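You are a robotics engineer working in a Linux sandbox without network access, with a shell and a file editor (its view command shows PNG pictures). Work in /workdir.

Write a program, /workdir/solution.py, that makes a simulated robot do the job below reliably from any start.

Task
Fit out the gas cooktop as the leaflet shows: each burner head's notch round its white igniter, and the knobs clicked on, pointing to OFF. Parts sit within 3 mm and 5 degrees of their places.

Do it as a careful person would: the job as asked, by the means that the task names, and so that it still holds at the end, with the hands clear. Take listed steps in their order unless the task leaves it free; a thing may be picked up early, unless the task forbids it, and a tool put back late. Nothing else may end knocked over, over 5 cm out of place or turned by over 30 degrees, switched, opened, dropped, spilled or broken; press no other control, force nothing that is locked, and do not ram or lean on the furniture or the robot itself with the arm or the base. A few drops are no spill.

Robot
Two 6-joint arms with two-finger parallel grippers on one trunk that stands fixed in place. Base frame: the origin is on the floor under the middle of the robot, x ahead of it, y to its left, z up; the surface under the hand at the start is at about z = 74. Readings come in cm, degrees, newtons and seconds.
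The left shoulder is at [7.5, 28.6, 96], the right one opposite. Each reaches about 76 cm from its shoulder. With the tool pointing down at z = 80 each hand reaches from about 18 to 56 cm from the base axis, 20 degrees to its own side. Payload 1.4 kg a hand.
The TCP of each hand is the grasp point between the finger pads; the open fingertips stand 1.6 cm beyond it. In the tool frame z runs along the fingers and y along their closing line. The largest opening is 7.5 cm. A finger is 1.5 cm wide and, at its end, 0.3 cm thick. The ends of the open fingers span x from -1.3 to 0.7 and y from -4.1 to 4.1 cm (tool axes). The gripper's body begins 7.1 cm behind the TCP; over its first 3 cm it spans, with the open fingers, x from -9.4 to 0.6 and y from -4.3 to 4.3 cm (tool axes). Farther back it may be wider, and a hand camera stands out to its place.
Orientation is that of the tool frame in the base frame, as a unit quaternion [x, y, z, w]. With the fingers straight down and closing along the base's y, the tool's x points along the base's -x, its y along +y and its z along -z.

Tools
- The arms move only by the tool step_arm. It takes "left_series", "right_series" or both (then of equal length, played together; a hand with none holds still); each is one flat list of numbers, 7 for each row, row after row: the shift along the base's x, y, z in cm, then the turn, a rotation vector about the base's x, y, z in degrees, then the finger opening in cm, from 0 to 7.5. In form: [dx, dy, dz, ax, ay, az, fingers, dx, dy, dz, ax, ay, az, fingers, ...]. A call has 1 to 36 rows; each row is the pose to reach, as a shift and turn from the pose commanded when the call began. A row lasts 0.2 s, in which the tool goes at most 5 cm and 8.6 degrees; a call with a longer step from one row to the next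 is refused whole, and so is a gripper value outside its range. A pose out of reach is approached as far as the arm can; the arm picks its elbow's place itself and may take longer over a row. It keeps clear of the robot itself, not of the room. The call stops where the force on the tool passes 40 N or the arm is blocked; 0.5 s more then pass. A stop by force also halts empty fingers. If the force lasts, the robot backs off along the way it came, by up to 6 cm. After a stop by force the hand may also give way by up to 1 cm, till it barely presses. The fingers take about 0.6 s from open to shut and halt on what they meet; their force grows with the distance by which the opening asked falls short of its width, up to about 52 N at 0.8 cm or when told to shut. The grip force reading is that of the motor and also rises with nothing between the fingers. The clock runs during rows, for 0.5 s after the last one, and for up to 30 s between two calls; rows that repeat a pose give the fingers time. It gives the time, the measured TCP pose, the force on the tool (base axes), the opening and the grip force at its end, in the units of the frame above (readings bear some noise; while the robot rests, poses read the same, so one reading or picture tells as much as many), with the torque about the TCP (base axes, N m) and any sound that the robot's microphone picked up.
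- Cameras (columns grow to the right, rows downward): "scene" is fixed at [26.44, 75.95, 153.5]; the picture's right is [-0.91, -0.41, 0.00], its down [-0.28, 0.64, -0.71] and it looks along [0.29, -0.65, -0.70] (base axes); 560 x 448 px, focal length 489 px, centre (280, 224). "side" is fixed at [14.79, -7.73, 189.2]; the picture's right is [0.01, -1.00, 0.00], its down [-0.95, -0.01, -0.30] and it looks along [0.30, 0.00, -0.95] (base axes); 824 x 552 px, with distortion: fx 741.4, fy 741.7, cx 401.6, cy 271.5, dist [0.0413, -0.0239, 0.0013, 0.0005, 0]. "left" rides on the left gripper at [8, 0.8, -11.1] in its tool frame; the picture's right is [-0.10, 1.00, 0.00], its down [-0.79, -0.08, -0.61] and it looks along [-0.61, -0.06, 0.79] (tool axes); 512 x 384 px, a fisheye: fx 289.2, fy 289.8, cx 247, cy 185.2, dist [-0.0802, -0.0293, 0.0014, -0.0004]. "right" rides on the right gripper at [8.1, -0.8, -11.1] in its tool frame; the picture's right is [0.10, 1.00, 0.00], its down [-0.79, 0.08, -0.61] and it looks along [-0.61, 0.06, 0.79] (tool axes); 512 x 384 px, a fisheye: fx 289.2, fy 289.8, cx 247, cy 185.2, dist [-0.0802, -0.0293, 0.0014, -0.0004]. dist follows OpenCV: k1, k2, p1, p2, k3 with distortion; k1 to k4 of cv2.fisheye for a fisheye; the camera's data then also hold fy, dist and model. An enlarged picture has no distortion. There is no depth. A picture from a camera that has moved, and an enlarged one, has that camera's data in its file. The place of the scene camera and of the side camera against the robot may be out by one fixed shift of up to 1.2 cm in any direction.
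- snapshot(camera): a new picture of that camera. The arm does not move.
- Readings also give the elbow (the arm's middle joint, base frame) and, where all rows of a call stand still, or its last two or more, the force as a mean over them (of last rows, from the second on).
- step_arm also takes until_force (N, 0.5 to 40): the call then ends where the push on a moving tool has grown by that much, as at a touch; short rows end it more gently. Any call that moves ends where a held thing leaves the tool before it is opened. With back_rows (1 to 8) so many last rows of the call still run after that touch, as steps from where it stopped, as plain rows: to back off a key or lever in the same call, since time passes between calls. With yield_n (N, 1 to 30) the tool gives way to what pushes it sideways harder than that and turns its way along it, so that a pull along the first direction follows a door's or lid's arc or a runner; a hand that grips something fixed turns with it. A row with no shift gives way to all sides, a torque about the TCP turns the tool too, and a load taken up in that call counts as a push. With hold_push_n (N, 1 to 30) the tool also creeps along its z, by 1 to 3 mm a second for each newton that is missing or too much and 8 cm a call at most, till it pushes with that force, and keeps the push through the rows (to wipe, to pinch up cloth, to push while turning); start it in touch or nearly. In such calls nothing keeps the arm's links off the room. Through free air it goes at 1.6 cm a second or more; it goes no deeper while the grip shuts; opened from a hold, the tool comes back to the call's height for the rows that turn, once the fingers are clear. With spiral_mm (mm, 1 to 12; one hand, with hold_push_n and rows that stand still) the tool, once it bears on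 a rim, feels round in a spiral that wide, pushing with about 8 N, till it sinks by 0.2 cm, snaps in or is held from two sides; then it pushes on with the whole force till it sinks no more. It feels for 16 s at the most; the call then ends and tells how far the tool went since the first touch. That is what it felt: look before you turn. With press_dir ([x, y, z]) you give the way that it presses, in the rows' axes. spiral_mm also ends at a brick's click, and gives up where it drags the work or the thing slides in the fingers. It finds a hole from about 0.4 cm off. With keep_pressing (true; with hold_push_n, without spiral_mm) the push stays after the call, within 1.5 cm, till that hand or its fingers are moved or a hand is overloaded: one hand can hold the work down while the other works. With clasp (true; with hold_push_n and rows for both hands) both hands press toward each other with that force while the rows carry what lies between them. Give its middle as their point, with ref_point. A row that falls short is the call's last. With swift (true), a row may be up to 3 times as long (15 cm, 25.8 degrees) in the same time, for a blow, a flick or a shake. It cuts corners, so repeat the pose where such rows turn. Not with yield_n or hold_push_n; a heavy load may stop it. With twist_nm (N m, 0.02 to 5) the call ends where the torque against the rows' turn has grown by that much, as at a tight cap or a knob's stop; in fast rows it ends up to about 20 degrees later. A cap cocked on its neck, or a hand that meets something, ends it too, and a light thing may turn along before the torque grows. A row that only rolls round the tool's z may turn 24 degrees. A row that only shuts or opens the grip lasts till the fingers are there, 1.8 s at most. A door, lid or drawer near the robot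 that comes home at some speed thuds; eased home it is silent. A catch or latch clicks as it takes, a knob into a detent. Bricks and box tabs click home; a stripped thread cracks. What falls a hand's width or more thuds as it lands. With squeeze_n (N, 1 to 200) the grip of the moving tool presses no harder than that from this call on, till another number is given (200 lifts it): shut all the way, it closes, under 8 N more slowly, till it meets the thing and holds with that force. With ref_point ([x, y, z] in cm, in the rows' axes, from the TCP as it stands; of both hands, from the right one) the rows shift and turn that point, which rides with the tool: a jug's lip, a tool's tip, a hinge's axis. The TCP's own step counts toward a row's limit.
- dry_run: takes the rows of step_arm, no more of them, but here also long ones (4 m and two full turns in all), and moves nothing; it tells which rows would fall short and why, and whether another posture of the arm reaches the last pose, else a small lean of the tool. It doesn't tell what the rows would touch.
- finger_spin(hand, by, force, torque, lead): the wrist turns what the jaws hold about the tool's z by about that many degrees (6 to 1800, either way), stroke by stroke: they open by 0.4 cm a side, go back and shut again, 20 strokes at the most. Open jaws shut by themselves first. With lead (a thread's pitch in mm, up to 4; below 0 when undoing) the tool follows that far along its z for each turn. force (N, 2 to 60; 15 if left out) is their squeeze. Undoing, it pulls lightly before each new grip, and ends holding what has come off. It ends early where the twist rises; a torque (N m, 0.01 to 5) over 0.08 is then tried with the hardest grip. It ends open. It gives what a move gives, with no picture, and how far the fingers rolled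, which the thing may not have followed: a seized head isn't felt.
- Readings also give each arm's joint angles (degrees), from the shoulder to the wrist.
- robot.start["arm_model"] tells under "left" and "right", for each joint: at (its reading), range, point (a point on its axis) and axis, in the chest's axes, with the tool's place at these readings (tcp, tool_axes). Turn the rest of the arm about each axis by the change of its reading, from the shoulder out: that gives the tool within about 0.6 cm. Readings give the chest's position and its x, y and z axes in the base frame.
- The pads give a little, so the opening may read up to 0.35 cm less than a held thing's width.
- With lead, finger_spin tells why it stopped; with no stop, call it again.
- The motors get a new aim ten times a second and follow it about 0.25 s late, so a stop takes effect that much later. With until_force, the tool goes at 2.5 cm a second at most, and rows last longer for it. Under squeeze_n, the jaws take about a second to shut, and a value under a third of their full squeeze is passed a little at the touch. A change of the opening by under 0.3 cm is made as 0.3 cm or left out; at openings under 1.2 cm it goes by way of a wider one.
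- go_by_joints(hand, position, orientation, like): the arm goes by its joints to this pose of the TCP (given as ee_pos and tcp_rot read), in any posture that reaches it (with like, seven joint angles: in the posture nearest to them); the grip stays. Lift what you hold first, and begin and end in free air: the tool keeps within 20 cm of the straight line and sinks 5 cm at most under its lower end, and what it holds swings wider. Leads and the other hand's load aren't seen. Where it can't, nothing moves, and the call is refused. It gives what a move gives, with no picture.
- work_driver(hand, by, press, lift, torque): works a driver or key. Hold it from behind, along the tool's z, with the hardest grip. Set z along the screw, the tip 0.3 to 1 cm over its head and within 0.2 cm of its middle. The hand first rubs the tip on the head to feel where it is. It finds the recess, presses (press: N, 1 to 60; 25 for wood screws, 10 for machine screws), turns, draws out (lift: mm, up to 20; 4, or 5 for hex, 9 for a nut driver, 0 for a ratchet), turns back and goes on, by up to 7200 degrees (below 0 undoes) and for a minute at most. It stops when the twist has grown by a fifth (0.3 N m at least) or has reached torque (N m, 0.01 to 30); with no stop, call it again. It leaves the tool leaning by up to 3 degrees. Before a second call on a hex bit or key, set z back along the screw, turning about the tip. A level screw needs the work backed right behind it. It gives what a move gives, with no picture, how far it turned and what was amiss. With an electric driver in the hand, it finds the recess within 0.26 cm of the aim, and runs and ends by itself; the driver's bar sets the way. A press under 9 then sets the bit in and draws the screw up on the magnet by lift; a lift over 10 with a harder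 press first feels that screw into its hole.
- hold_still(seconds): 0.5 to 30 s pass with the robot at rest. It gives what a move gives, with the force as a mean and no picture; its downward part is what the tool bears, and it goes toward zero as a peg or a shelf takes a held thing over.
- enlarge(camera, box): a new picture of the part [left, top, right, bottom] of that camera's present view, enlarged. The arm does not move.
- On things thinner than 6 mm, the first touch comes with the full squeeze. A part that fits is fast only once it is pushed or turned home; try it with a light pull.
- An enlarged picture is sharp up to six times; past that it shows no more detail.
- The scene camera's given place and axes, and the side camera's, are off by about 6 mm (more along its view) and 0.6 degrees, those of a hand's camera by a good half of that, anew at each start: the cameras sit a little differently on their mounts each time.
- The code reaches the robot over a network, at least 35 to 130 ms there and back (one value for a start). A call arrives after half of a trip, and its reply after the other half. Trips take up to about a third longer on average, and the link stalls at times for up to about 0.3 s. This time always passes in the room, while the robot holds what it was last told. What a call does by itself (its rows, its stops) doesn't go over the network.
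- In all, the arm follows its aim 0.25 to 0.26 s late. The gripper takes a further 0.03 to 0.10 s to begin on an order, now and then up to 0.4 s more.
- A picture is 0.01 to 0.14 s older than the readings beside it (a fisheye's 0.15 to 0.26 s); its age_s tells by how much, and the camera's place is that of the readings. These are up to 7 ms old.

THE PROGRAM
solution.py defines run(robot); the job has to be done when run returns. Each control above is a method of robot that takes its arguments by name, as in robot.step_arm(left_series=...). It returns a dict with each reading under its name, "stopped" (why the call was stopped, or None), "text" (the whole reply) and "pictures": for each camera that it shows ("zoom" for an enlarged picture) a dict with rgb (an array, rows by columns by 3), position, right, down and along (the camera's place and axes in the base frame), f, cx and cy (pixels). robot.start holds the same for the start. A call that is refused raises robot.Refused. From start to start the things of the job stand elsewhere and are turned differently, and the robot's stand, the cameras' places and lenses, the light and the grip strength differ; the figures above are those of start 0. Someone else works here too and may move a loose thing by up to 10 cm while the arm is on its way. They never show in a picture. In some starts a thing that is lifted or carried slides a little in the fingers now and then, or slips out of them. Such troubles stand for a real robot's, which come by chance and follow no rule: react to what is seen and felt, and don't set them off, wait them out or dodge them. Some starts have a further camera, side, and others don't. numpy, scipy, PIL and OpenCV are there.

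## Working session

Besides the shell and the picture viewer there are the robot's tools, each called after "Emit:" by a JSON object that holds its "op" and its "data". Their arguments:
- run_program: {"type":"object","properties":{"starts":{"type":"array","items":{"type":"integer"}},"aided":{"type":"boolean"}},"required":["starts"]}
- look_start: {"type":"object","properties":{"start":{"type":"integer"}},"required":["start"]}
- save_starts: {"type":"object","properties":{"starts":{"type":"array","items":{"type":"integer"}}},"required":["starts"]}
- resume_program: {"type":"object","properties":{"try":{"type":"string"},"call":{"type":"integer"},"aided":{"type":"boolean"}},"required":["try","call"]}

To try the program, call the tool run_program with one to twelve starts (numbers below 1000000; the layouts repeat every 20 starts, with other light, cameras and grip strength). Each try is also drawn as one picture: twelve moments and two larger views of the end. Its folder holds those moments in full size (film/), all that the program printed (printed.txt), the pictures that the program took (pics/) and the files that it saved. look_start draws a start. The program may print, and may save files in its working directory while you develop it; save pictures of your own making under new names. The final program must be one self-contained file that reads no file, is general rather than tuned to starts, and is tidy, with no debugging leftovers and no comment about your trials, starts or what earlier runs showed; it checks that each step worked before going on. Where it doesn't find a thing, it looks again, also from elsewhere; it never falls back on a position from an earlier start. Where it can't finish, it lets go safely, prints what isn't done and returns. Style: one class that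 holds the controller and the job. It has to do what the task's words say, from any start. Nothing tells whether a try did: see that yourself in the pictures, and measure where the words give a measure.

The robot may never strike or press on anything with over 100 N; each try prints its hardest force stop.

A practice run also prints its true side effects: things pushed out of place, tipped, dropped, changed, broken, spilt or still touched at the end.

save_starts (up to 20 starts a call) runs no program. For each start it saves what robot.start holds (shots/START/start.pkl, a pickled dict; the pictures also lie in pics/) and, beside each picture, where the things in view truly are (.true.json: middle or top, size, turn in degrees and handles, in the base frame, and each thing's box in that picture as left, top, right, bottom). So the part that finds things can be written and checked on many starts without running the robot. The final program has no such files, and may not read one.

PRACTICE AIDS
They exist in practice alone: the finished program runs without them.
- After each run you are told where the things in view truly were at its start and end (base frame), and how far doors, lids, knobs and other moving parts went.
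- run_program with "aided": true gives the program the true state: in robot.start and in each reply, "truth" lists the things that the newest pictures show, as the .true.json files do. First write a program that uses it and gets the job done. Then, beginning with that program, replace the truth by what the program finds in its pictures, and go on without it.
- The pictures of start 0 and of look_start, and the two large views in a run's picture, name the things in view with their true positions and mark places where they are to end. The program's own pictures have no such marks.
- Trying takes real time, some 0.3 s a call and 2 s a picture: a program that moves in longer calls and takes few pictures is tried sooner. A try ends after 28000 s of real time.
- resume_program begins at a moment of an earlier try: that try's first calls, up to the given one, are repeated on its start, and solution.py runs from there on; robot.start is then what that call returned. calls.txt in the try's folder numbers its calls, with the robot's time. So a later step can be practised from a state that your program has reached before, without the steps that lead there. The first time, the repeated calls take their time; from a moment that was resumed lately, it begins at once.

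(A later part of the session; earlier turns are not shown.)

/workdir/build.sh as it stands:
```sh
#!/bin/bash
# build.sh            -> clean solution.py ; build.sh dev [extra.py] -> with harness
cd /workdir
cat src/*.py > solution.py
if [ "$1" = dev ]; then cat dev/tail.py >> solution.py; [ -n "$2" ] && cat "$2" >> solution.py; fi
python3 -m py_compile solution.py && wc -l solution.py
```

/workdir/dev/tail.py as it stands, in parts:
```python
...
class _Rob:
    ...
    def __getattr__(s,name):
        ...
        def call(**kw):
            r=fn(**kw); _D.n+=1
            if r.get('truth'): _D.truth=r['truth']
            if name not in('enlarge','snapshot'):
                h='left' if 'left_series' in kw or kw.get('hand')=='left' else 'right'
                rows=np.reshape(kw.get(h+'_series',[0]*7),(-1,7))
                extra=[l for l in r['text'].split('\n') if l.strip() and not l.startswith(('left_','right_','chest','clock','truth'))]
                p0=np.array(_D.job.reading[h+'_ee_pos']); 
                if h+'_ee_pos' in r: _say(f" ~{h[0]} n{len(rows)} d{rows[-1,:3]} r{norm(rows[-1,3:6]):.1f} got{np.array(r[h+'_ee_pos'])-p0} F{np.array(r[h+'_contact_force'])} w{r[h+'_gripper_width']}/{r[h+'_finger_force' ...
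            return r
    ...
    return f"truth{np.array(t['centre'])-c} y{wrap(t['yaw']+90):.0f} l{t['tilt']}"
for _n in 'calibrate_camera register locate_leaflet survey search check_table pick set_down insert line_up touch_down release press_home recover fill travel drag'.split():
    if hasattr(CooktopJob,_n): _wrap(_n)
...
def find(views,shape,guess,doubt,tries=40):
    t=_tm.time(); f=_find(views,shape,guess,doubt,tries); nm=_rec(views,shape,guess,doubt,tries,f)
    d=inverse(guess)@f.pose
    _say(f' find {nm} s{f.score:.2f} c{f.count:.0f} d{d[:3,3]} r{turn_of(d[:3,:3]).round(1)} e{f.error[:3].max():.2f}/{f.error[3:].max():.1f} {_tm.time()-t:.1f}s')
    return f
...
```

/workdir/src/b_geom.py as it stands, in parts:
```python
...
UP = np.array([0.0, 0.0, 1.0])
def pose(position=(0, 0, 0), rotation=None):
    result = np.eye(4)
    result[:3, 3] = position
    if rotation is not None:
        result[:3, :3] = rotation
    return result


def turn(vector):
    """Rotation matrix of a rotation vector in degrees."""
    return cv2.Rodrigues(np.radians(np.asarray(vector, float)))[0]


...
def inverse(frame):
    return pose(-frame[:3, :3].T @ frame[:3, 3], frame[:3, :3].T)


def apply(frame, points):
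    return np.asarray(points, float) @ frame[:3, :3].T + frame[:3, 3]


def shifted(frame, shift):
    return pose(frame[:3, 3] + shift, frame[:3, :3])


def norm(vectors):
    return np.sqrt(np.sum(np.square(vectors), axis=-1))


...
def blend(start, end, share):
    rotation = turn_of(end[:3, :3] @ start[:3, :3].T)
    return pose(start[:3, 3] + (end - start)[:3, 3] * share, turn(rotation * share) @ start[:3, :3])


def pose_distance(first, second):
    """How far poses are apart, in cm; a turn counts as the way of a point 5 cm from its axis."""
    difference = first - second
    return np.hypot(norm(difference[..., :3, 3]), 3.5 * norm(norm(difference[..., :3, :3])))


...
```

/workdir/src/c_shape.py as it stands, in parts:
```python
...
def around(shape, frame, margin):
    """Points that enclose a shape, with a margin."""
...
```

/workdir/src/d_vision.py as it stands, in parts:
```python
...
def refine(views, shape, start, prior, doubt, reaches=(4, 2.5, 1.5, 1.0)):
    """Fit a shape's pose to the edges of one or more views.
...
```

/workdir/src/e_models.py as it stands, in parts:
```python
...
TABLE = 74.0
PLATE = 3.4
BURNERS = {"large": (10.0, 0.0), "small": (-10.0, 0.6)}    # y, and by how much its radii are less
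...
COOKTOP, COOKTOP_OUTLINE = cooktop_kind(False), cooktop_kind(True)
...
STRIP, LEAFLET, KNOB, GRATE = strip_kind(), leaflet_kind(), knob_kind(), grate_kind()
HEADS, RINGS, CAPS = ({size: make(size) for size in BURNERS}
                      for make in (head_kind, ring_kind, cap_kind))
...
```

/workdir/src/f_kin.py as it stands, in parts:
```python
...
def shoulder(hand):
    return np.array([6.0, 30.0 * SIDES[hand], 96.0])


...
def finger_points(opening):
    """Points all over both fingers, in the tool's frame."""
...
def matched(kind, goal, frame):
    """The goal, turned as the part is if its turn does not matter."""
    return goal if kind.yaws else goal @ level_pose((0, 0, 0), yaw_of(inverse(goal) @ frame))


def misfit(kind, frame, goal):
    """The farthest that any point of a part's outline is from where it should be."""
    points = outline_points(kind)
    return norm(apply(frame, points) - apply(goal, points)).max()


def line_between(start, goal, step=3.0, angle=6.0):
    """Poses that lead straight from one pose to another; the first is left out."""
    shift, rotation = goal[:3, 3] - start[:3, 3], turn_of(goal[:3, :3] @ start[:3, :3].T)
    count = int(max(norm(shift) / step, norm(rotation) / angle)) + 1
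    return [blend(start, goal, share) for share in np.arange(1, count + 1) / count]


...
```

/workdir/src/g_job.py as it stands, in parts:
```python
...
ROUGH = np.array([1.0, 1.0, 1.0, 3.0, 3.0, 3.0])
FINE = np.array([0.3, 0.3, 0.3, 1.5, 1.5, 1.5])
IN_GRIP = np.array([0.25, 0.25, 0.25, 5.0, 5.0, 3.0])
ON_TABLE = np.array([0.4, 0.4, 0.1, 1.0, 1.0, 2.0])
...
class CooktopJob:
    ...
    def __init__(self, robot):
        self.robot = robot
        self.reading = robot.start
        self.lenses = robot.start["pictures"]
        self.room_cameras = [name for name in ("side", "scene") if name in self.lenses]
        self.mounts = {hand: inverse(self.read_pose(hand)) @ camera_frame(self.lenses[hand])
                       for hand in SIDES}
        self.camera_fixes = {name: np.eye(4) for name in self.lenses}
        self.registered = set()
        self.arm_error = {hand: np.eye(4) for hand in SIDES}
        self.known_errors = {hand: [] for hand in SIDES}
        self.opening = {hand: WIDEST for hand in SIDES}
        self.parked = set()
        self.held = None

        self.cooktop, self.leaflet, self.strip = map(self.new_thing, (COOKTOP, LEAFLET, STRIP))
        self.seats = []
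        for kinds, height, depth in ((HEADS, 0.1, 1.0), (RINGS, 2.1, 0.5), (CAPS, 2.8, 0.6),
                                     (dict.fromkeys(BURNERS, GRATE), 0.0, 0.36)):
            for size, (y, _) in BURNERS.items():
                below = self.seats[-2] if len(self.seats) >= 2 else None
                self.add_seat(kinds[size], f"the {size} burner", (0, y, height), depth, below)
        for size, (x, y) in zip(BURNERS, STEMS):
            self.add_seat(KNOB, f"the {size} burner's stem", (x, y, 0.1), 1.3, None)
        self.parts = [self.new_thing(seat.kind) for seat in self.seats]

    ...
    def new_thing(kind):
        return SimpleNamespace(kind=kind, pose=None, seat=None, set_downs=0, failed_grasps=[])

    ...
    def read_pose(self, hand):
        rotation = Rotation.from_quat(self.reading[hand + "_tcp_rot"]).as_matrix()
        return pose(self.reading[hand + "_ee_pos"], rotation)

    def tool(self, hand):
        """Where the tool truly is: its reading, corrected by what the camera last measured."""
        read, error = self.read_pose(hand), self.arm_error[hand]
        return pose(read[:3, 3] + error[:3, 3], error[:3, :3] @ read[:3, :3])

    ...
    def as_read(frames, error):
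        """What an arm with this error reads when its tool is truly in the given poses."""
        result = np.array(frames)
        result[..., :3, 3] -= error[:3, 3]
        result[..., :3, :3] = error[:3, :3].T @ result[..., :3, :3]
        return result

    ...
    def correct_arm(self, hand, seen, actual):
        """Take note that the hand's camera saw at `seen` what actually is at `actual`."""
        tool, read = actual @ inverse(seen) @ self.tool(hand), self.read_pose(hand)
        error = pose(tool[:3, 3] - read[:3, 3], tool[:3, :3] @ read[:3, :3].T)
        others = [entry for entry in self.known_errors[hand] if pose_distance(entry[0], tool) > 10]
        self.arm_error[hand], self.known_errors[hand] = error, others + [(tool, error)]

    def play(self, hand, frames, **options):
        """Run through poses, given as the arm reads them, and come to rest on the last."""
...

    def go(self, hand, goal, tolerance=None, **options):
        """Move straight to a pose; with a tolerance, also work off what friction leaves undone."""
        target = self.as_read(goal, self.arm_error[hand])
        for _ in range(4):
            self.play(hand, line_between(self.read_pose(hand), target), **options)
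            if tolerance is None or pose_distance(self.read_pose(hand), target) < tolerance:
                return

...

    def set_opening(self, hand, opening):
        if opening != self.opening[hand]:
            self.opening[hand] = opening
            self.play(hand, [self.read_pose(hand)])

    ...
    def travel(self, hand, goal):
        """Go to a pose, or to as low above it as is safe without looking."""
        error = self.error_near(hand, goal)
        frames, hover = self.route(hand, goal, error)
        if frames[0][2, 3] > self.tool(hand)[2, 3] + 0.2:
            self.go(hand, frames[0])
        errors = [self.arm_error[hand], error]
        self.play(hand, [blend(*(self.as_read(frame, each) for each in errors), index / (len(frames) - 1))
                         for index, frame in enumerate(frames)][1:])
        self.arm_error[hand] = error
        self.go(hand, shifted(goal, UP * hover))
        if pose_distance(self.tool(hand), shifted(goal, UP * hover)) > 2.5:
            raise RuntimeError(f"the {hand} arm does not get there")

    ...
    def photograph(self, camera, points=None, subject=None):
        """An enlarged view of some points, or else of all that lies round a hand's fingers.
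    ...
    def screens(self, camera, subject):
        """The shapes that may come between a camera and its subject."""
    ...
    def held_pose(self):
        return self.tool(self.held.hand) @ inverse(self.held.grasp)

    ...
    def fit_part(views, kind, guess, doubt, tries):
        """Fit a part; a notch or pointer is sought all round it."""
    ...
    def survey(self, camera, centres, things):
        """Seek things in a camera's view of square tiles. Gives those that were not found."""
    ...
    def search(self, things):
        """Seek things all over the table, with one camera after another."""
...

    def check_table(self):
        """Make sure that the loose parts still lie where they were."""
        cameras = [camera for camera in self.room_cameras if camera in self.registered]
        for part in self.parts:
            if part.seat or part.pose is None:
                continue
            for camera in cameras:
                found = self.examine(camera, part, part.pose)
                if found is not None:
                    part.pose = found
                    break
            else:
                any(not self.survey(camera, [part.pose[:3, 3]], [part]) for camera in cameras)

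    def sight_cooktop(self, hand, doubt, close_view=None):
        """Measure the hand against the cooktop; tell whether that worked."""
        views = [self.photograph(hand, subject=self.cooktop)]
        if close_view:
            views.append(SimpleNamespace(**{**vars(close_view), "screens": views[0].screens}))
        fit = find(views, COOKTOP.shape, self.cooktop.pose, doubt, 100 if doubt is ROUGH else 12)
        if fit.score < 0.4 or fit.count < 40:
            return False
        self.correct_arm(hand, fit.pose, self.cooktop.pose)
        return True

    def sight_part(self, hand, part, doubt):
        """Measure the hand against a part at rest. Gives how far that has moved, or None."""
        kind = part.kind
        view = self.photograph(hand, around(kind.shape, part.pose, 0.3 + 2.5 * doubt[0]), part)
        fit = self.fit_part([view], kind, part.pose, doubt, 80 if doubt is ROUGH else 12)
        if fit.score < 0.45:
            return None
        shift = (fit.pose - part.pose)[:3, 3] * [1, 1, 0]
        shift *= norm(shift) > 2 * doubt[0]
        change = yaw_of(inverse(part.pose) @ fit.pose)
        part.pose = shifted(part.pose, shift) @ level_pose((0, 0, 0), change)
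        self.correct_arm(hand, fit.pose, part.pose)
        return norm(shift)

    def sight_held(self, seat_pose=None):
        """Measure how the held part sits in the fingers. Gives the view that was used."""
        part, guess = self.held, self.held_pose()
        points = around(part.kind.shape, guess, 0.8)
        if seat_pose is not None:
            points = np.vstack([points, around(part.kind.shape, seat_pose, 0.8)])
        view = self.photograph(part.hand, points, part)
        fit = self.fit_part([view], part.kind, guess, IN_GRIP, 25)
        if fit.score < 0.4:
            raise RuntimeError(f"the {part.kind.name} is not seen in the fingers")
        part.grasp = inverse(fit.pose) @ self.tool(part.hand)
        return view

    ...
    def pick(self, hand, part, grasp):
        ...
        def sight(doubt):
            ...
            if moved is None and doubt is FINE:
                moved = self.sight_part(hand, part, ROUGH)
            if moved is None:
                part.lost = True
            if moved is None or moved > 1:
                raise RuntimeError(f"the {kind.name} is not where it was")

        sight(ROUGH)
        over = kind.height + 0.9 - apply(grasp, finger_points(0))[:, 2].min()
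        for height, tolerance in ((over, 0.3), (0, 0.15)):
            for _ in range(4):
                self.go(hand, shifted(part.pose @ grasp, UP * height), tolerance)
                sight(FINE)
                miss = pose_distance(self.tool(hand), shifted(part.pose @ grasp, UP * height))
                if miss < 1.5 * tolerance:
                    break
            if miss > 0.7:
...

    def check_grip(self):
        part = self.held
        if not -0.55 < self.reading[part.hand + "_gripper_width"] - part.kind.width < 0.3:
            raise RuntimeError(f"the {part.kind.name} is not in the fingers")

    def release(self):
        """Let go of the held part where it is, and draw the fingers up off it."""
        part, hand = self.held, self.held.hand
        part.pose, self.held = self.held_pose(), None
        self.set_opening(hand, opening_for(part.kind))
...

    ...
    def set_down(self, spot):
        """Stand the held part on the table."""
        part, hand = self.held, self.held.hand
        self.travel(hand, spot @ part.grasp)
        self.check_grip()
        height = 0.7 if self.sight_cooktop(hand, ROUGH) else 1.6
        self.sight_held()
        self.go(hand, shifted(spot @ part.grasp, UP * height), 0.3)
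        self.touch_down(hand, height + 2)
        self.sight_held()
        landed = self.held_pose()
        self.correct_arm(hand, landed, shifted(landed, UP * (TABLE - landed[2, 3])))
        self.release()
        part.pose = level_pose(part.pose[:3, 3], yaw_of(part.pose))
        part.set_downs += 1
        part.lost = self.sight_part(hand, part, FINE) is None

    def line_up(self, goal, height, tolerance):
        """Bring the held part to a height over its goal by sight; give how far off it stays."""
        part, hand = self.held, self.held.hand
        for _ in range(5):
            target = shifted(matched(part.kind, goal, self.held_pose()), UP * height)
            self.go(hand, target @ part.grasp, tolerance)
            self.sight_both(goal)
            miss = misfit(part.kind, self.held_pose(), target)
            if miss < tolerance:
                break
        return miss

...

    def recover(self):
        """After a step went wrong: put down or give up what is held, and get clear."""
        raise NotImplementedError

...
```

```bash
cd /workdir && wc -l src/*.py runs/007_start17/notes.txt && awk '/fill large burner head/{p=1} p' runs/007_start17/notes.txt | head -130 | cut -c1-190
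```

```text
    15 src/a_head.py
    77 src/b_geom.py
   135 src/c_shape.py
   255 src/d_vision.py
   125 src/e_models.py
   199 src/f_kin.py
   672 src/g_job.py
   546 runs/007_start17/notes.txt
  2024 total
[60] fill large burner head
[60]  check_table
[61]    find large burner head s0.78 c267 d[-0.03 -0.01 -0.  ] r[-0.4  1.3 -0. ] e0.09/0.5 0.2s
[61]    yaw 0 ev11.4
[61]   examine side large burner head (49.96,37.65,74.00 y-10.3 l0.0) -> (49.96,37.65,74.00 y-10.3 l0.0) truth[-0.06 -0.65  0.05] y-10 l2
[62]    find small burner head s0.76 c196 d[ 0.   -0.01  0.02] r[-0.3 -0.7  0. ] e0.09/0.6 0.2s
[62]    yaw 0 ev17.0
[62]   examine side small burner head (46.78,53.09,74.00 y64.0 l0.0) -> (46.78,53.08,74.00 y64.0 l0.0) truth[-0.08 -0.68 -0.05] y64 l0
[63]    find large flame ring s0.73 c274 d[ 0.01  0.   -0.01] r[ 0.  -0.4  0. ] e0.09/0.4 0.2s
[63]   examine side large flame ring (37.04,3.60,74.00 y-0.0 l0.0) -> (37.05,3.61,74.00 y-0.0 l0.0) truth[-0.15 -0.51  0.05] y-79 l0
[64]    find small flame ring s0.81 c200 d[0.   0.   0.01] r[-0. -0.  0.] e0.09/0.5 0.2s
[64]   examine side small flame ring (53.27,-34.72,74.00 y-0.0 l0.0) -> (53.28,-34.73,74.00 y0.0 l0.0) truth[-0.18 -0.47  0.05] y95 l0
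[65]    find large burner cap s0.79 c136 d[-0.01  0.01 -0.01] r[0.5 0.3 0. ] e0.09/0.4 0.1s
[65]   examine side large burner cap (65.96,-36.46,74.00 y-0.0 l0.0) -> (65.95,-36.44,74.00 y0.0 l0.0) truth[-0.25 -0.46  0.  ] y87 l0
[66]    find small burner cap s0.77 c116 d[-0.   -0.01 -0.01] r[ 0.2  0.1 -0. ] e0.10/0.7 0.1s
[66]   examine side small burner cap (32.51,-21.78,74.00 y-0.0 l0.0) -> (32.51,-21.78,74.00 y-0.0 l0.0) truth[-0.11 -0.42  0.  ] y-155 l0
[67]    find burner grate s0.81 c955 d[0.09 0.12 0.27] r[-0.  -0.1  0. ] e0.04/0.1 0.6s
[67]   examine side burner grate (61.88,-21.44,74.00 y78.4 l0.0) -> (61.88,-21.44,74.00 y78.4 l0.0) truth[-0.28 -0.46  0.06] y-12 l0
[68]    find burner grate s0.79 c843 d[-0.11 -0.    0.28] r[ 0.1 -0.2 -0. ] e0.05/0.1 0.6s
[68]   examine side burner grate (65.65,41.66,74.00 y16.1 l0.0) -> (65.65,41.66,74.00 y16.1 l0.0) truth[-0.15 -0.66  0.05] y106 l0
[69]    find control knob s0.85 c171 d[-0.   -0.01  0.01] r[-0.1  0.3  0. ] e0.09/0.8 0.1s
[69]    yaw 0 ev22.9
[69]   examine side control knob (31.48,10.83,74.00 y-41.9 l0.0) -> (31.49,10.82,74.00 y-41.9 l0.0) truth[-0.09 -0.52 -0.01] y-42 l0
[70]    find control knob s0.83 c168 d[-0.   -0.    0.01] r[-0.2  0.2 -0. ] e0.09/0.8 0.1s
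[70]    yaw 0 ev23.5
[70]   examine side control knob (30.92,32.58,74.00 y-80.4 l0.0) -> (30.93,32.58,74.00 y-80.4 l0.0) truth[-0.03 -0.58 -0.01] y-81 l0
[70]  plan move 0.6 left T(49.52,37.65,76.40 h-0.3 t30.0) -> T(57.26,18.41,79.90 h10.1 t30.0) final=True
[70]  pick left large burner head T(-0.43,-0.08,2.40 h10.0 t30.0)
[71]    ~l n2 d[0. 0. 0.] r0.0 got[-0.02  0.   -0.05] F[-0.7  0.  -0.1] w7.51/0.0   left joints allow a turn about the tool's z of: [120.0, -130.0]
[71]   travel left T(49.52,37.65,76.40 h-0.3 t30.0)
[72]     ~l n20 d[ 35.6  -20.37 -16.33] r76.0 got[ 35.58 -20.22 -16.28] F[-0.8 -0.4  0.5] w7.51/0.0   left joints allow a turn about the tool's z of: [110.0, -130.0]
[73]     ~l n2 d[ 0.02 -0.15 -0.05] r0.2 got[ 0.02 -0.16 -0.08] F[-0.4  0.2  0.4] w7.51/0.0   left joints allow a turn about the tool's z of: [110.0, -130.0]
[74]    find large burner head s0.72 c329 d[ 0.16 -0.24 -0.18] r[-0.8  0.8 -0.2] e0.02/0.2 0.4s
[74]    yaw 0 ev28.4
[74]    err [-0.29  0.75  0.25] [ 1.06 -2.    0.87]
[75]    ~l n2 d[ 0.23 -0.17 -1.74] r1.2 got[ 0.21 -0.1  -1.8 ] F[-1.4 -0.4  1. ] w7.51/0.2   left joints allow a turn about the tool's z of: [110.0, -130.0]
[76]    find large burner head s0.76 c588 d[-0.06  0.02 -0.  ] r[-0.1 -0.   0. ] e0.01/0.1 0.4s
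[76]    yaw 0 ev27.6
[76]    err [-0.23  0.71  0.25] [ 1.16 -2.    0.87]
[77]    ~l n2 d[-0.04 -0.03 -2.65] r0.4 got[-0.19 -0.11 -2.48] F[ 0.4 -0.8  0.8] w7.51/0.0   left joints allow a turn about the tool's z of: [110.0, -130.0]
[78]    ~l n2 d[ 0.15  0.08 -0.17] r0.3 got[ 0.06  0.08 -0.27] F[-0.7 -0.6  1.1] w7.51/0.1   left joints allow a turn about the tool's z of: [110.0, -130.0]
[79]    find large burner head s0.77 c640 d[-0.14  0.07  0.01] r[-0.  -0.   0.2] e0.01/0.1 0.5s
[79]    yaw 0 ev30.4
[79]    err [-0.11  0.61  0.24] [ 1.2  -1.99  0.87]
[80]    ~l n2 d[0. 0. 0.] r0.0 got[0.13 0.   0.  ] F[-0.7 -0.3  2.2] w5.45/56.6   left joints allow a turn about the tool's z of: [110.0, -130.0]
[81]    find large burner head s0.76 c652 d[ 0.05 -0.13 -0.01] r[-0.2  0.2 -0.2] e0.01/0.1 0.5s
[81]    yaw 0 ev35.3
[81]    held (49.99,37.51,73.99 y-10.6 l0.3) in tool [ 0.88 -0.04  2.14] [-0.5   0.   -0.86] truth[-0.09 -0.61  0.06] y-11 l2
[82]    ~l n2 d[0. 0. 2.] r0.0 got[-0.08 -0.03  1.65] F[ 0.6 -0.3 -1.4] w5.45/56.6   left joints allow a turn about the tool's z of: [110.0, -130.0]
[83]    find large burner head s0.71 c600 d[-0.02  0.05  0.01] r[-0.1 -0.   0.1] e0.01/0.1 0.5s
[83]    yaw 0 ev30.8
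[83]    held (49.88,37.53,75.65 y-10.5 l0.6) in tool [0.89 0.01 2.12] [-0.5   0.   -0.87] truth[-0.09 -0.63 -0.1 ] y-11 l3
[83]  insert large burner head (57.69,18.48,77.50 y0.1 l0.0)
[83]   travel left T(57.40,18.41,79.78 h9.8 t30.1)
[84]     ~l n4 d[0.   0.   6.25] r0.0 got[-0.12 -0.04  6.28] F[-0.1  0.7 -0.7] w5.45/56.7   left joints allow a turn about the tool's z of: [110.0, -130.0]
[85]     ~l n9 d[  7.91 -19.07  -0.03] r10.5 got[  8.05 -19.4    0.19] F[-2.4  0.5  0.1] w5.45/56.6   left joints allow a turn about the tool's z of: [140.0, -90.0]
[86]     ~l n2 d[-0.14  0.33 -0.22] r0.9 got[-0.04  0.36 -0.18] F[-0.4  0.4 -0.2] w5.45/56.8   left joints allow a turn about the tool's z of: [140.0, -90.0]
[87]    find cooktop s0.63 c323 d[0.23 0.41 0.04] r[ 0.2 -1.9  0.1] e0.03/0.1 0.8s
[87]    err [-0.09  0.22  0.18] [ 1.02 -0.08  0.71]
[88]    find large burner head s0.81 c693 d[ 0.06 -0.04 -0.  ] r[ 0.  -0.  -0.1] e0.01/0.1 0.4s
[88]    yaw 0 ev39.0
[88]    held (57.77,18.08,81.87 y0.1 l2.3) in tool [ 0.85 -0.04  2.15] [-0.5   0.   -0.87] truth[-0.12 -0.48  0.08] y0 l2
[88]   line_up (57.69,18.48,77.50 y0.1 l0.0) 2.30 0.30
[89]     ~l n2 d[-0.17  0.4  -2.08] r2.3 got[-0.44  0.43 -2.44] F[ 1.2 -1.  -0.2] w5.45/57.4   left joints allow a turn about the tool's z of: [140.0, -90.0]
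[90]     ~l n2 d[ 0.27 -0.03  0.36] r0.7 got[0.27 0.06 0.38] F[-0.7  0.  -1.4] w5.45/57.4   left joints allow a turn about the tool's z of: [140.0, -100.0]
[91]     find large burner head s0.78 c593 d[-0.01  0.01  0.  ] r[ 0.1 -0.   0.1] e0.01/0.1 0.4s
[91]     yaw 0 ev35.8
[91]     held (57.68,18.59,79.82 y0.1 l0.2) in tool [ 0.85 -0.03  2.14] [-0.5   0.   -0.87] truth[-0.18 -0.48  0.03] y0 l1
[92]     find cooktop s0.76 c854 d[-0.06 -0.05  0.21] r[-0.1  0.5  0.1] e0.01/0.0 0.5s
[92]     err [-0.05  0.27 -0.02] [ 1.07 -0.6   0.59]
[92]    -> 0.26
[92]   line_up (57.69,18.48,77.50 y0.1 l0.0) 1.30 0.10
[93]     ~l n2 d[-0.03 -0.14 -0.82] r0.6 got[ 0.12  0.02 -0.48] F[-0.7  0.  -1.5] w5.45/57.0   left joints allow a turn about the tool's z of: [140.0, -90.0]
[94]     ~l n2 d[-0.15 -0.16 -0.34] r0.7 got[-0.14 -0.1  -0.29] F[-0.4 -0.4 -0.3] w5.45/57.0   left joints allow a turn about the tool's z of: [140.0, -90.0]
[95]     find large burner head s0.76 c646 d[-0.02 -0.   -0.03] r[-0.   0.1 -0.1] e0.01/0.1 0.5s
[95]     yaw 0 ev33.5
[95]     held (57.69,18.54,78.82 y-0.2 l0.0) in tool [ 0.88 -0.03  2.16] [-0.5   0.   -0.86] truth[-0.19 -0.44  0.33] y0 l0
[96]     find cooktop s0.73 c694 d[-0.06 -0.06 -0.07] r[-0.1  0.1 -0. ] e0.01/0.1 0.6s
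[96]     err [0.   0.32 0.06] [ 1.13 -0.67  0.63]
[97]     ~l n2 d[-0.05 -0.11 -0.11] r0.2 got[-0.17 -0.14 -0.22] F[-0.3  0.8 -1.2] w5.45/57.4   left joints allow a turn about the tool's z of: [140.0, -90.0]
[98]     ~l n2 d[0.12 0.03 0.11] r0.3 got[ 0.3  -0.06  0.1 ] F[-2.   0.9 -0.7] w5.45/57.1   left joints allow a turn about the tool's z of: [140.0, -90.0]
[99]     ~l n2 d[-0.18  0.09  0.01] r0.1 got[-0.21  0.1  -0.18] F[ 1.7 -0.5 -1. ] w5.45/56.8   left joints allow a turn about the tool's z of: [140.0, -90.0]
[100]     ~l n2 d[ 0.03 -0.01  0.19] r0.3 got[-0.01  0.05  0.11] F[-0.3  0.6 -1.8] w5.45/56.9   left joints allow a turn about the tool's z of: [140.0, -90.0]
[101]     find large burner head s0.77 c650 d[ 0.   -0.02  0.02] r[-0.1 -0.2 -0.1] e0.01/0.1 0.4s
[101]     yaw 0 ev34.8
[101]     held (57.64,18.53,78.73 y0.4 l0.1) in tool [ 0.87 -0.05  2.15] [-0.5   0.   -0.87] truth[-0.24 -0.43  0.12] y0 l0
[102]     find cooktop s0.74 c624 d[ 0.03 -0.05  0.09] r[ 0.  -0.1  0. ] e0.01/0.1 0.4s
[102]     err [-0.02  0.38 -0.03] [ 1.12 -0.53  0.63]
[103]     ~l n2 d[ 0.06 -0.11  0.16] r0.4 got[ 0.01 -0.16  0.24] F[ 0.3 -0.5 -2.8] w5.45/57.0   left joints allow a turn about the tool's z of: [140.0, -90.0]
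[104]     ~l n2 d[ 0.05  0.05 -0.08] r0.5 got[0.26 0.   0.23] F[-0.6  0.1  0.3] w5.45/56.6   left joints allow a turn about the tool's z of: [140.0, -90.0]
[105]     ~l n2 d[-0.21  0.05 -0.31] r0.6 got[-0.21  0.05 -0.27] F[-2.1  0.2 -0.9] w5.45/56.7   left joints allow a turn about the tool's z of: [140.0, -90.0]
[106]     find large burner head s0.76 c644 d[ 0.01  0.02 -0.01] r[-0.   0.1  0. ] e0.01/0.1 0.4s
[106]     yaw 0 ev35.1
[106]     held (57.69,18.51,78.83 y0.3 l0.3) in tool [ 0.86 -0.03  2.16] [-0.5   0.01 -0.86] truth[-0.09 -0.41  0.32] y0 l0
[107]     find cooktop s0.73 c690 d[-0.12 -0.13 -0.12] r[ 0.1  0.2 -0.2] e0.01/0.1 0.4s
[107]     err [0.05 0.51 0.08] [ 1.01 -0.69  0.88]
[108]     ~l n2 d[-0.08 -0.15 -0.14] r0.5 got[-0.13 -0.05 -0.2 ] F[ 0.6 -0.3 -0.5] w5.45/57.3   left joints allow a turn about the tool's z of: [140.0, -90.0]
[109]     ~l n2 d[ 0.05 -0.1   0.06] r0.5 got[-0.06 -0.1  -0.09] F[ 0.  -0.7 -0.2] w5.45/57.0   left joints allow a turn about the tool's z of: [140.0, -90.0]
[110]     ~l n2 d[ 0.11 -0.    0.15] r0.3 got[ 0.04  0.03 -0.08] F[ 1.5  0.5 -1.4] w5.45/56.5   left joints allow a turn about the tool's z of: [140.0, -90.0]
[111]     ~l n2 d[ 0.07 -0.03  0.23] r0.1 got[ 0.11 -0.04  0.17] F[-0.2  0.  -2.5] w5.45/57.3   left joints allow a turn about the tool's z of: [140.0, -90.0]
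[112]     find large burner head s0.75 c640 d[-0.   -0.02 -0.  ] r[ 0.1 -0.1  0. ] e0.01/0.1 0.5s
[112]     yaw 0 ev34.5
[112]     held (57.73,18.45,78.73 y-0.0 l0.3) in tool [ 0.87 -0.05  2.16] [-0.5   0.   -0.87] truth[-0.22 -0.45  0.12] y0 l0
[113]     find cooktop s0.73 c631 d[ 0.05 -0.03  0.12] r[-0.1 -0.2  0. ] e0.01/0.1 0.5s
[113]     err [ 0.01  0.54 -0.03] [ 1.08 -0.51  0.85]
[114]     ~l n2 d[0.01 0.01 0.17] r0.2 got[ 0.06 -0.01  0.26] F[ 0.6 -1.  -1. ] w5.45/56.7   left joints allow a turn about the tool's z of: [140.0, -90.0]
[115]     ~l n2 d[-0.05  0.02 -0.09] r0.5 got[-0.05  0.01  0.09] F[-1.6  0.5 -0.7] w5.45/56.7   left joints allow a turn about the tool's z of: [140.0, -90.0]
[116]     ~l n2 d[ 0.    0.01 -0.18] r0.1 got[ 0.04  0.01 -0.07] F[-1.7 -0.1 -1.3] w5.45/56.6   left joints allow a turn about the tool's z of: [140.0, -90.0]
[117]     ~l n2 d[-0.04 -0.   -0.11] r0.1 got[-0.11  0.04 -0.19] F[ 0.7  0.7 -0.1] w5.45/56.9   left joints allow a turn about the tool's z of: [140.0, -90.0]
[118]     find large burner head s0.76 c645 d[-0.02  0.03  0.02] r[0.1 0.1 0.1] e0.01/0.1 0.4s
[118]     yaw 0 ev37.9
[118]     held (57.59,18.56,78.74 y0.0 l0.3) in tool [ 0.87 -0.02  2.13] [-0.5   0.   -0.86] truth[-0.2  -0.55  0.31] y0 l0
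[119]     find cooktop s0.72 c657 d[-0.02  0.08 -0.08] r[0.  0.1 0.1] e0.01/0.1 0.5s
[119]     err [0.03 0.46 0.05] [ 1.08 -0.61  0.75]
[119]    -> 0.07
[120]    ~l n2 d[ 0.    0.   -1.42] r0.0 got[ 0.04  0.01 -1.26] F[ 0.7 -0.4 -0.6] w5.45/57.0   left joints allow a turn about the tool's z of: [140.0, -90.0]
[121]    find large burner head s0.70 c600 d[0.   0.   0.02] r[-0.  -0.1 -0.1] e0.01/0.1 0.6s
[121]    yaw 0 ev24.5
[121]    held (57.66,18.50,77.57 y-0.0 l0.3) in tool [ 0.86 -0.02  2.12] [-0.5   0.   -0.87] truth[-0.17 -0.59  0.28] y0 l0
[122]    find cooktop s0.73 c427 d[ 0.    0.03 -0.03] r[0.  0.1 0. ] e0.01/0.1 0.5s
[122]    err [0.03 0.43 0.07] [ 1.07 -0.68  0.75]
[122]   release
[123]     ~l n2 d[0. 0. 0.] r0.0 got[ 0.07 -0.02  0.  ] F[ 0.6 -0.9  0.6] w7.34/0.0   left joints allow a turn about the tool's z of: [140.0, -90.0]
[124]     ~l n3 d[0.   0.   3.43] r0.0 got[ 0.12 -0.16  3.05] F[-0.6 -0.1 -0.7] w7.34/0.0   left joints allow a turn about the tool's z of: [140.0, -90.0]
[125]    find cooktop s0.51 c241 d[-0.03 -0.14  0.1 ] r[-0.  -0.  -0.1] e0.02/0.1 0.3s
[125]    err [ 0.04  0.57 -0.03] [ 1.07 -0.64  0.87]
[126]    find large burner head s0.69 c532 d[-0.02 -0.01 -0.04] r[-0.   0.  -0.1] e0.01/0.1 0.4s
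[126]    yaw 0 ev21.8
[126]   => [('large burner head', '(57.67,18.47,77.46 y-0.0 l0.1)', True, 'truth[-0.17 -0.47  0.19] y0 l0')]
[126] fill small burner head
```

```bash
cd /workdir && sed -i "s/not l.startswith(('left_','right_','chest','clock','truth'))/not l.startswith(('left_','right_','chest','clock','truth')) and 'joints allow' not in l/" dev/tail.py && cat > dev/nt.sh <<'E'
#!/bin/bash
# nt.sh run from to : compact notes
awk -v a=$2 -v b=$3 '{n=substr($1,2)+0; if(n>=a&&n<=b)print}' /workdir/runs/$1/notes.txt | sed 's/ *\(left\|right\) joints allow.*//; s/large /L/g; s/small /s/g; s/burner //g; s/flame //g; s/control //g; s/  */ /g; s/\[ /[/g' | grep -v ' yaw 0 ev[0-9][0-9]' | cut -c1-${4:-170}
E
chmod +x dev/nt.sh; dev/nt.sh 007_start17 205 260 | grep -v 'err \['
```

```text
[205] ~l n2 d[-0.26 0.1 -0.42] r0.7 got[-0.46 0.09 -0.59] F[-0.9 0.1 -1.1] w5.28/57.0
[206] find cooktop s0.79 c227 d[0.05 0.14 -0.02] r[-0.1 -0. -0. ] e0.02/0.1 0.8s
[207] find Lring s0.80 c773 d[-0.01 -0.01 -0.03] r[-0.1 0.1 -0. ] e0.01/0.0 0.5s
[207] held (57.41,18.32,82.30 y-20.2 l0.5) in tool [0.78 -0.02 1.81] [-0.5 0. -0.86] truth[-0.22 -0.52 0.25] y-98 l1
[207] line_up (57.69,18.48,79.50 y-19.9 l0.0) 1.80 0.30
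[208] ~l n2 d[0.26 0.16 -1. ] r0.5 got[0.18 0.16 -1.19] F[-1.1 0.3 -0.5] w5.28/57.1
[209] find Lring s0.83 c792 d[-0.01 0.02 0. ] r[0. -0.1 0. ] e0.01/0.0 0.5s
[209] held (57.59,18.50,81.11 y-20.2 l0.2) in tool [0.79 0. 1.8 ] [-0.5 0. -0.87] truth[-0.19 -0.6 0.24] y-99 l0
[210] find cooktop s0.74 c421 d[0.06 0.09 0.01] r[-0. -0. 0.1] e0.01/0.1 0.4s
[210] -> 0.27
[210] line_up (57.69,18.48,79.50 y-19.9 l0.0) 0.80 0.10
[211] ~l n2 d[0.13 0.07 -0.8 ] r0.2 got[0.1 0.03 -0.55] F[0.2 -0.2 -1.4] w5.28/56.5
[212] ~l n2 d[0.03 0.04 -0.25] r0.2 got[-0.01 -0.04 -0.5 ] F[1.6 0.3 -0.3] w5.28/56.8
[213] ~l n2 d[0.04 0.08 0.25] r0.1 got[0.11 0.17 0.12] F[-1.4 -0.1 -1. ] w5.28/57.0
[214] ~l n2 d[-0.07 -0.09 0.13] r0.3 got[0.11 -0.13 0.38] F[-0.9 -0.1 -0.4] w5.28/56.5
[215] find Lring s0.81 c774 d[0.01 -0.01 -0. ] r[0.1 -0. -0. ] e0.01/0.0 0.5s
[215] held (57.87,18.42,80.55 y-20.6 l0.2) in tool [0.78 -0.01 1.8 ] [-0.5 0. -0.87] truth[-0.17 -0.32 0.2 ] y-99 l0
[216] find cooktop s0.71 c368 d[-0.08 -0.15 0.01] r[0. -0. -0.2] e0.01/0.1 0.4s
[217] ~l n2 d[-0.23 -0.1 -0.23] r0.2 got[-0.41 -0.07 -0.44] F[1.6 -0.1 -0.6] w5.28/56.6
[218] ~l n2 d[0.18 -0.03 0.21] r0.3 got[0.11 -0.04 0.13] F[0.8 -0.8 -2.2] w5.28/56.8
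[219] ~l n2 d[0.07 0.01 0.08] r0.2 got[0.03 0.05 0.02] F[0.2 -0.3 -0.2] w5.28/57.2
[220] find Lring s0.81 c777 d[-0.02 -0.01 -0.01] r[-0.1 0. 0. ] e0.01/0.0 0.5s
[220] held (57.62,18.52,80.23 y-20.3 l0.1) in tool [0.81 -0.02 1.8 ] [-0.5 0. -0.87] truth[-0.22 -0.42 0.22] y-98 l0
[221] find cooktop s0.71 c395 d[0.01 -0.04 0.04] r[0. -0.1 0. ] e0.01/0.1 0.4s
[222] ~l n2 d[0.06 -0.08 0.11] r0.2 got[0.12 -0.09 0.17] F[2. 0.6 -1.3] w5.28/56.6
[223] find Lring s0.80 c772 d[0.01 0.01 0.02] r[-0.1 -0. 0. ] e0.01/0.0 0.5s
[223] held (57.77,18.48,80.38 y-20.4 l0.2) in tool [0.79 -0.01 1.79] [-0.5 0. -0.87] truth[-0.17 -0.48 0.17] y-98 l0
[224] find cooktop s0.72 c391 d[-0.01 -0.04 -0.01] r[0. -0. -0.1] e0.01/0.1 0.4s
[225] ~l n2 d[-0.08 -0.04 -0.08] r0.1 got[-0.16 -0.06 -0.04] F[1.6 0. -1.2] w5.28/56.8
[226] find Lring s0.80 c772 d[-0. 0. -0.01] r[0. -0. -0.] e0.01/0.0 0.4s
[226] held (57.61,18.47,80.33 y-20.4 l0.0) in tool [0.79 -0.01 1.8 ] [-0.5 0. -0.87] truth[-0.21 -0.47 0.22] y-99 l0
[227] find cooktop s0.71 c402 d[-0.01 0. 0.01] r[0. 0. -0.] e0.01/0.1 0.5s
[227] -> 0.08
[228] ~l n2 d[0. 0. -0.92] r0.0 got[0.11 -0.03 -0.52] F[-0.5 0.3 -0.1] w5.28/56.9
[229] find Lring s0.82 c788 d[-0. 0. -0.01] r[0.1 0. -0. ] e0.01/0.0 0.5s
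[229] held (57.74,18.43,79.79 y-20.4 l0.5) in tool [0.8 -0. 1.81] [-0.5 0. -0.87] truth[-0.14 -0.54 0.36] y-99 l1
[230] find cooktop s0.73 c390 d[-0.02 0.01 -0.12] r[0. 0.1 0. ] e0.01/0.1 0.6s
[231] ~l n2 d[0. 0. 0.9] r0.0 got[0. 0. 0.41] F[-0.4 0.9 -0.8] w5.28/57.5
[231] line_up (57.69,18.48,79.50 y-19.9 l0.0) 0.80 0.10
[232] ~l n2 d[-0.06 0.06 -0.01] r0.4 got[0.12 0.09 0.27] F[-1.4 1.3 -1.1] w5.28/57.0
[233] ~l n2 d[-0.18 -0.03 -0.28] r0.4 got[-0.17 0. -0.11] F[-1.5 -0.6 -0.8] w5.28/56.9
[234] ~l n2 d[-0.01 -0.03 -0.17] r0.3 got[-0.22 -0.05 -0.39] F[0.2 -0.1 -1. ] w5.28/56.8
[235] ~l n2 d[0.21 0.02 0.22] r0.5 got[0.11 0.08 0.1 ] F[1.5 0. -1.2] w5.28/56.8
[236] find Lring s0.82 c785 d[-0.01 0. -0.01] r[0. -0. -0.] e0.01/0.0 0.5s
[236] held (57.57,18.55,80.17 y-20.6 l0.2) in tool [0.81 0. 1.81] [-0.5 0. -0.87] truth[-0.18 -0.55 0.18] y-99 l0
[237] find cooktop s0.71 c400 d[0.04 0.08 0.09] r[-0. -0. 0.] e0.01/0.1 0.6s
[238] ~l n2 d[0.14 0.02 0.21] r0.2 got[0.26 0.02 0.26] F[-1.1 0.1 -1.5] w5.28/57.1
[239] ~l n2 d[-0.12 0. -0.05] r0.2 got[-0.1 0.03 -0.08] F[1.4 -0.7 -1.6] w5.28/56.5
[240] find Lring s0.81 c771 d[0.02 -0.02 -0.01] r[0. 0.1 -0. ] e0.01/0.0 0.6s
[240] held (57.73,18.48,80.26 y-20.5 l0.1) in tool [0.8 -0.03 1.83] [-0.5 -0. -0.86] truth[-0.23 -0.58 0.19] y-99 l0
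[241] find cooktop s0.71 c390 d[0.03 0.05 -0.01] r[-0. 0. 0.1] e0.01/0.1 0.5s
[241] -> 0.07
[242] ~l n2 d[0. 0. -0.88] r0.0 got[-0.04 0.01 -0.51] F[-0.1 -0.5 -1.1] w5.28/56.9
[243] find Lring s0.81 c780 d[0.02 0. 0.02] r[-0.1 0. 0. ] e0.01/0.0 0.5s
[243] held (57.69,18.44,79.79 y-20.7 l0.2) in tool [0.77 -0.03 1.82] [-0.5 0. -0.86] truth[-0.19 -0.53 0.26] y-99 l0
[244] find cooktop s0.73 c391 d[-0. 0. -0.07] r[0. 0.1 0. ] e0.01/0.1 0.5s
[245] ~l n2 d[0. 0. 0.9] r0.0 got[0.08 -0.08 0.41] F[-0.2 0. -1.4] w5.28/56.7
[245] line_up (57.69,18.48,79.50 y-19.9 l0.0) 0.80 0.10
[246] ~l n2 d[-0.07 0.13 0.03] r0.2 got[-0.06 0.2 0.07] F[1.6 -1.1 -2. ] w5.28/56.8
[247] find Lring s0.81 c773 d[-0.02 -0.02 0.04] r[-0.1 -0.1 0. ] e0.01/0.0 0.4s
[247] held (57.67,18.54,80.37 y-20.6 l0.2) in tool [0.78 -0.05 1.77] [-0.5 0. -0.86] truth[-0.17 -0.54 0.08] y-99 l0
[248] find cooktop s0.74 c405 d[0.04 0.07 0.14] r[-0. -0.1 0.1] e0.01/0.1 0.4s
[248] -> 0.07
[249] ~l n2 d[0. 0. -0.84] r0.0 got[-0.13 0.01 -0.52] F[-0.9 0.7 -0.1] w5.28/57.0
[250] find Lring s0.89 c715 d[0.01 0.04 0. ] r[0. -0. 0.] e0.01/0.0 0.4s
[250] held (57.53,18.51,79.73 y-20.7 l0.1) in tool [0.76 -0.01 1.78] [-0.5 0. -0.87] truth[-0.13 -0.51 0.32] y-99 l0
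[251] find cooktop s0.74 c399 d[-0.03 -0.03 -0.1 ] r[-0. 0.1 -0. ] e0.01/0.1 0.4s
[252] ~l n2 d[0. 0. 0.9] r0.0 got[0.04 -0.01 0.57] F[0.8 -0.9 -1.3] w5.28/56.7
[252] !! TROUBLE in insert the Lring does not go in
[252] Traceback (most recent call last):
[252] END 452s real, cpu 65s
```

```bash
cd /workdir && python3 - <<'E'
import re
def sub(s,a,b,new):
    i=s.index(a); j=s.index(b,i); return s[:i]+new+s[j:]
s=open('src/g_job.py').read()
s=sub(s,'    def go(self','    def set_opening','''    def go(self, hand, goal, **options):
        target = self.as_read(goal, self.arm_error[hand])
        self.play(hand, line_between(self.read_pose(hand), target), **options)

    def nudge(self, hand, shift, **options):
        self.go(hand, shifted(self.tool(hand), shift), **options)

    def come_down(self, hand, goal):
        """Come down on a nearby pose after a small detour that is the same each time.

        The joints' friction and play then repeat, so that small corrections take full effect.
        """
        target = self.as_read(goal, self.arm_error[hand])
        inward = (shoulder(hand) - target[:3, 3]) * [1, 1, 0]
        inward /= norm(inward)
        above = shifted(target, 1.2 * UP)
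        aside = pose(above[:3, 3] + 0.7 * inward + 0.7 * np.cross(UP, inward),
                     turn(-2 * UP) @ above[:3, :3])
        self.play(hand, [*line_between(self.read_pose(hand), aside), aside, above, above,
                         blend(above, target, 0.6), target])

''')
s=s.replace('''        self.go(hand, shifted(goal, UP * hover))
        if pose_distance''','''        if pose_distance(self.tool(hand), shifted(goal, UP * hover)) > 0.8:
            self.go(hand, shifted(goal, UP * hover))
        if pose_distance''')
s=sub(s,'    def check_table','    def sight_part','''    def check_table(self):
        """Make sure that the loose parts still lie where they were."""
        cameras = [camera for camera in self.room_cameras if camera in self.registered]
        doubtful = [part for part in self.parts if not part.seat and part.pose is not None]
        for camera in cameras:
            if doubtful:
                view = self.photograph(camera, np.vstack([around(part.kind.shape, part.pose, 2)
                                                          for part in doubtful]))
                doubtful = [part for part in doubtful if part.lost or refine(
                    [view], part.kind.shape, part.pose, part.pose, ON_TABLE).score < 0.45]
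        for part in doubtful:
            if any(not self.survey(camera, [part.pose[:3, 3]], [part]) for camera in cameras):
                part.lost = False
            elif part.lost:
                part.pose, part.lost = None, False
        missing = [part for part in self.parts if part.pose is None]
        if missing:
            self.search(missing)

    def sight_cooktop(self, hand, doubt, view=None):
        """Measure the hand against the cooktop, in a new view or a given one; tell if that worked."""
        view = view or self.photograph(hand)
        view.screens = self.screens(hand, self.cooktop)
        fit = find([view], COOKTOP.shape, self.cooktop.pose, doubt, 100 if doubt is ROUGH else 8)
        if fit.score < 0.4 or fit.count < 40:
            return False
        self.correct_arm(hand, fit.pose, self.cooktop.pose)
        return True

''')
s=s.replace('''            points = np.vstack([points, around(part.kind.shape, seat_pose, 0.8)])''','''            points = np.vstack([points, around(part.kind.shape, seat_pose, 2.2)])''')
s=s.replace("seat=None, set_downs=0, failed_grasps=[])","seat=None, lost=False, set_downs=0,\n                               failed_grasps=[])")
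s=sub(s,'        over = kind.height + 0.9','    def check_grip','''        over = kind.height + 0.7 - apply(grasp, finger_points(0))[:, 2].min()
        for _ in range(3):
            self.come_down(hand, shifted(part.pose @ grasp, UP * over))
            sight(FINE)
            if pose_distance(self.tool(hand), shifted(part.pose @ grasp, UP * over)) < 0.35:
                break
        self.go(hand, part.pose @ grasp, until_force=15)
        sight(FINE)
        for _ in range(2):
            miss = (part.pose @ grasp - self.tool(hand))[:3, 3]
            if abs(miss[2]) > 0.12 or norm(miss) > 0.25:
                self.nudge(hand, miss)
        if pose_distance(self.tool(hand), part.pose @ grasp) > 0.7:
            raise RuntimeError(f"the fingers do not get round the {kind.name}")
        self.set_opening(hand, 0.0)
        part.hand, part.grasp = hand, inverse(part.pose) @ self.tool(hand)
        self.held = part
        self.check_grip()
        self.sight_held()
        part.failed_grasps.clear()

''')
s=s.replace("        self.go(hand, shifted(spot @ part.grasp, UP * height), 0.3)\n","        self.come_down(hand, shifted(spot @ part.grasp, UP * height))\n")
s=sub(s,'    def line_up','    def recover','''    def line_up(self, goal, height):
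        """Bring the held part to a height straight over its goal, by sight."""
        part = self.held
        for attempt in range(6):
            target = matched(part.kind, goal, self.held_pose())
            self.come_down(part.hand, shifted(target @ part.grasp, UP * (height + 0.3 * (attempt == 0))))
            self.sight_both(goal)
            rise = self.held_pose()[2, 3] - goal[2, 3]
            miss = misfit(part.kind, self.held_pose(), shifted(target, UP * rise))
            if miss < (0.06 if part.kind.is_round else 0.1) + 0.02 * attempt:
                return
        raise RuntimeError(f"the {part.kind.name} cannot be lined up")

    def sight_both(self, goal):
        """Measure the held part and the cooktop in one view."""
        self.check_grip()
        view, hand = self.sight_held(goal), self.held.hand
        if not (self.sight_cooktop(hand, CLOSE, view) or self.sight_cooktop(hand, ROUGH)):
            raise RuntimeError("the cooktop is not seen past the held part")

    def lower(self, goal):
        """Lower the held part onto its goal as far as it follows; give how high it stays."""
        height = self.held_pose()[2, 3] - goal[2, 3]
        for _ in range(3):
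            self.nudge(self.held.hand, -UP * (height + 0.08))
            before, height = height, self.held_pose()[2, 3] - goal[2, 3]
            if height < 0.1 or before - height < 0.05:
                break
        self.sight_both(goal)
        return self.held_pose()[2, 3] - goal[2, 3]

    def insert(self, seat, goal):
        """Put the held part into its seat by sight, let go, and look how it sits."""
        part, hand = self.held, self.held.hand
        self.travel(hand, goal @ part.grasp)
        self.check_grip()
        if not self.sight_cooktop(hand, ROUGH):
            raise RuntimeError("the cooktop is not seen past the held part")
        self.sight_held()
        for _ in range(3):
            self.line_up(goal, seat.depth + 0.35)
            if self.lower(shifted(goal, UP * (0.6 if part.kind is KNOB else 0))) < seat.depth - 0.2:
                break
            self.nudge(hand, UP * (seat.depth + 0.8))
        else:
            raise RuntimeError(f"the {part.kind.name} does not go in")
        if part.kind is KNOB:
            self.press_home()
            self.sight_both(goal)
        self.release()
        view = self.photograph(hand, around(part.kind.shape, part.pose, 2.2), part)
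        fit = self.fit_part([view], part.kind, matched(part.kind, goal, part.pose), IN_GRIP, 25)
        part.lost = fit.score < 0.4
        if not part.lost:
            in_tool = inverse(self.tool(hand)) @ fit.pose
            part.pose, part.seat = fit.pose, seat
            self.sight_cooktop(hand, CLOSE, view) or self.sight_cooktop(hand, FINE)
            part.pose = self.tool(hand) @ in_tool
            if misfit(part.kind, part.pose, matched(part.kind, goal, part.pose)) > 0.25:
                part.seat = None

    def press_home(self):
        hand = self.held.hand
        self.play(hand, [self.read_pose(hand)] * 10, hold_push_n=25, press_dir=[0, 0, -1])

''')
s=s.replace("IN_GRIP = ","CLOSE = np.array([0.25, 0.25, 0.25, 0.3, 0.3, 0.3])\nIN_GRIP = ")
s=s.replace("((HEADS, 0.1, 1.0), (RINGS, 2.1, 0.5), (CAPS, 2.8, 0.6),","((HEADS, 0.07, 1.0), (RINGS, 2.07, 0.5), (CAPS, 2.77, 0.6),")
open('src/g_job.py','w').write(s)
s=open('src/e_models.py').read().replace("PLATE = 3.4","PLATE = 3.6"); open('src/e_models.py','w').write(s)
s=open('dev/tail.py').read().replace("line_up touch_down","line_up lower touch_down"); open('dev/tail.py','w').write(s)
E
./build.sh dev
```

```text
1606 solution.py
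```

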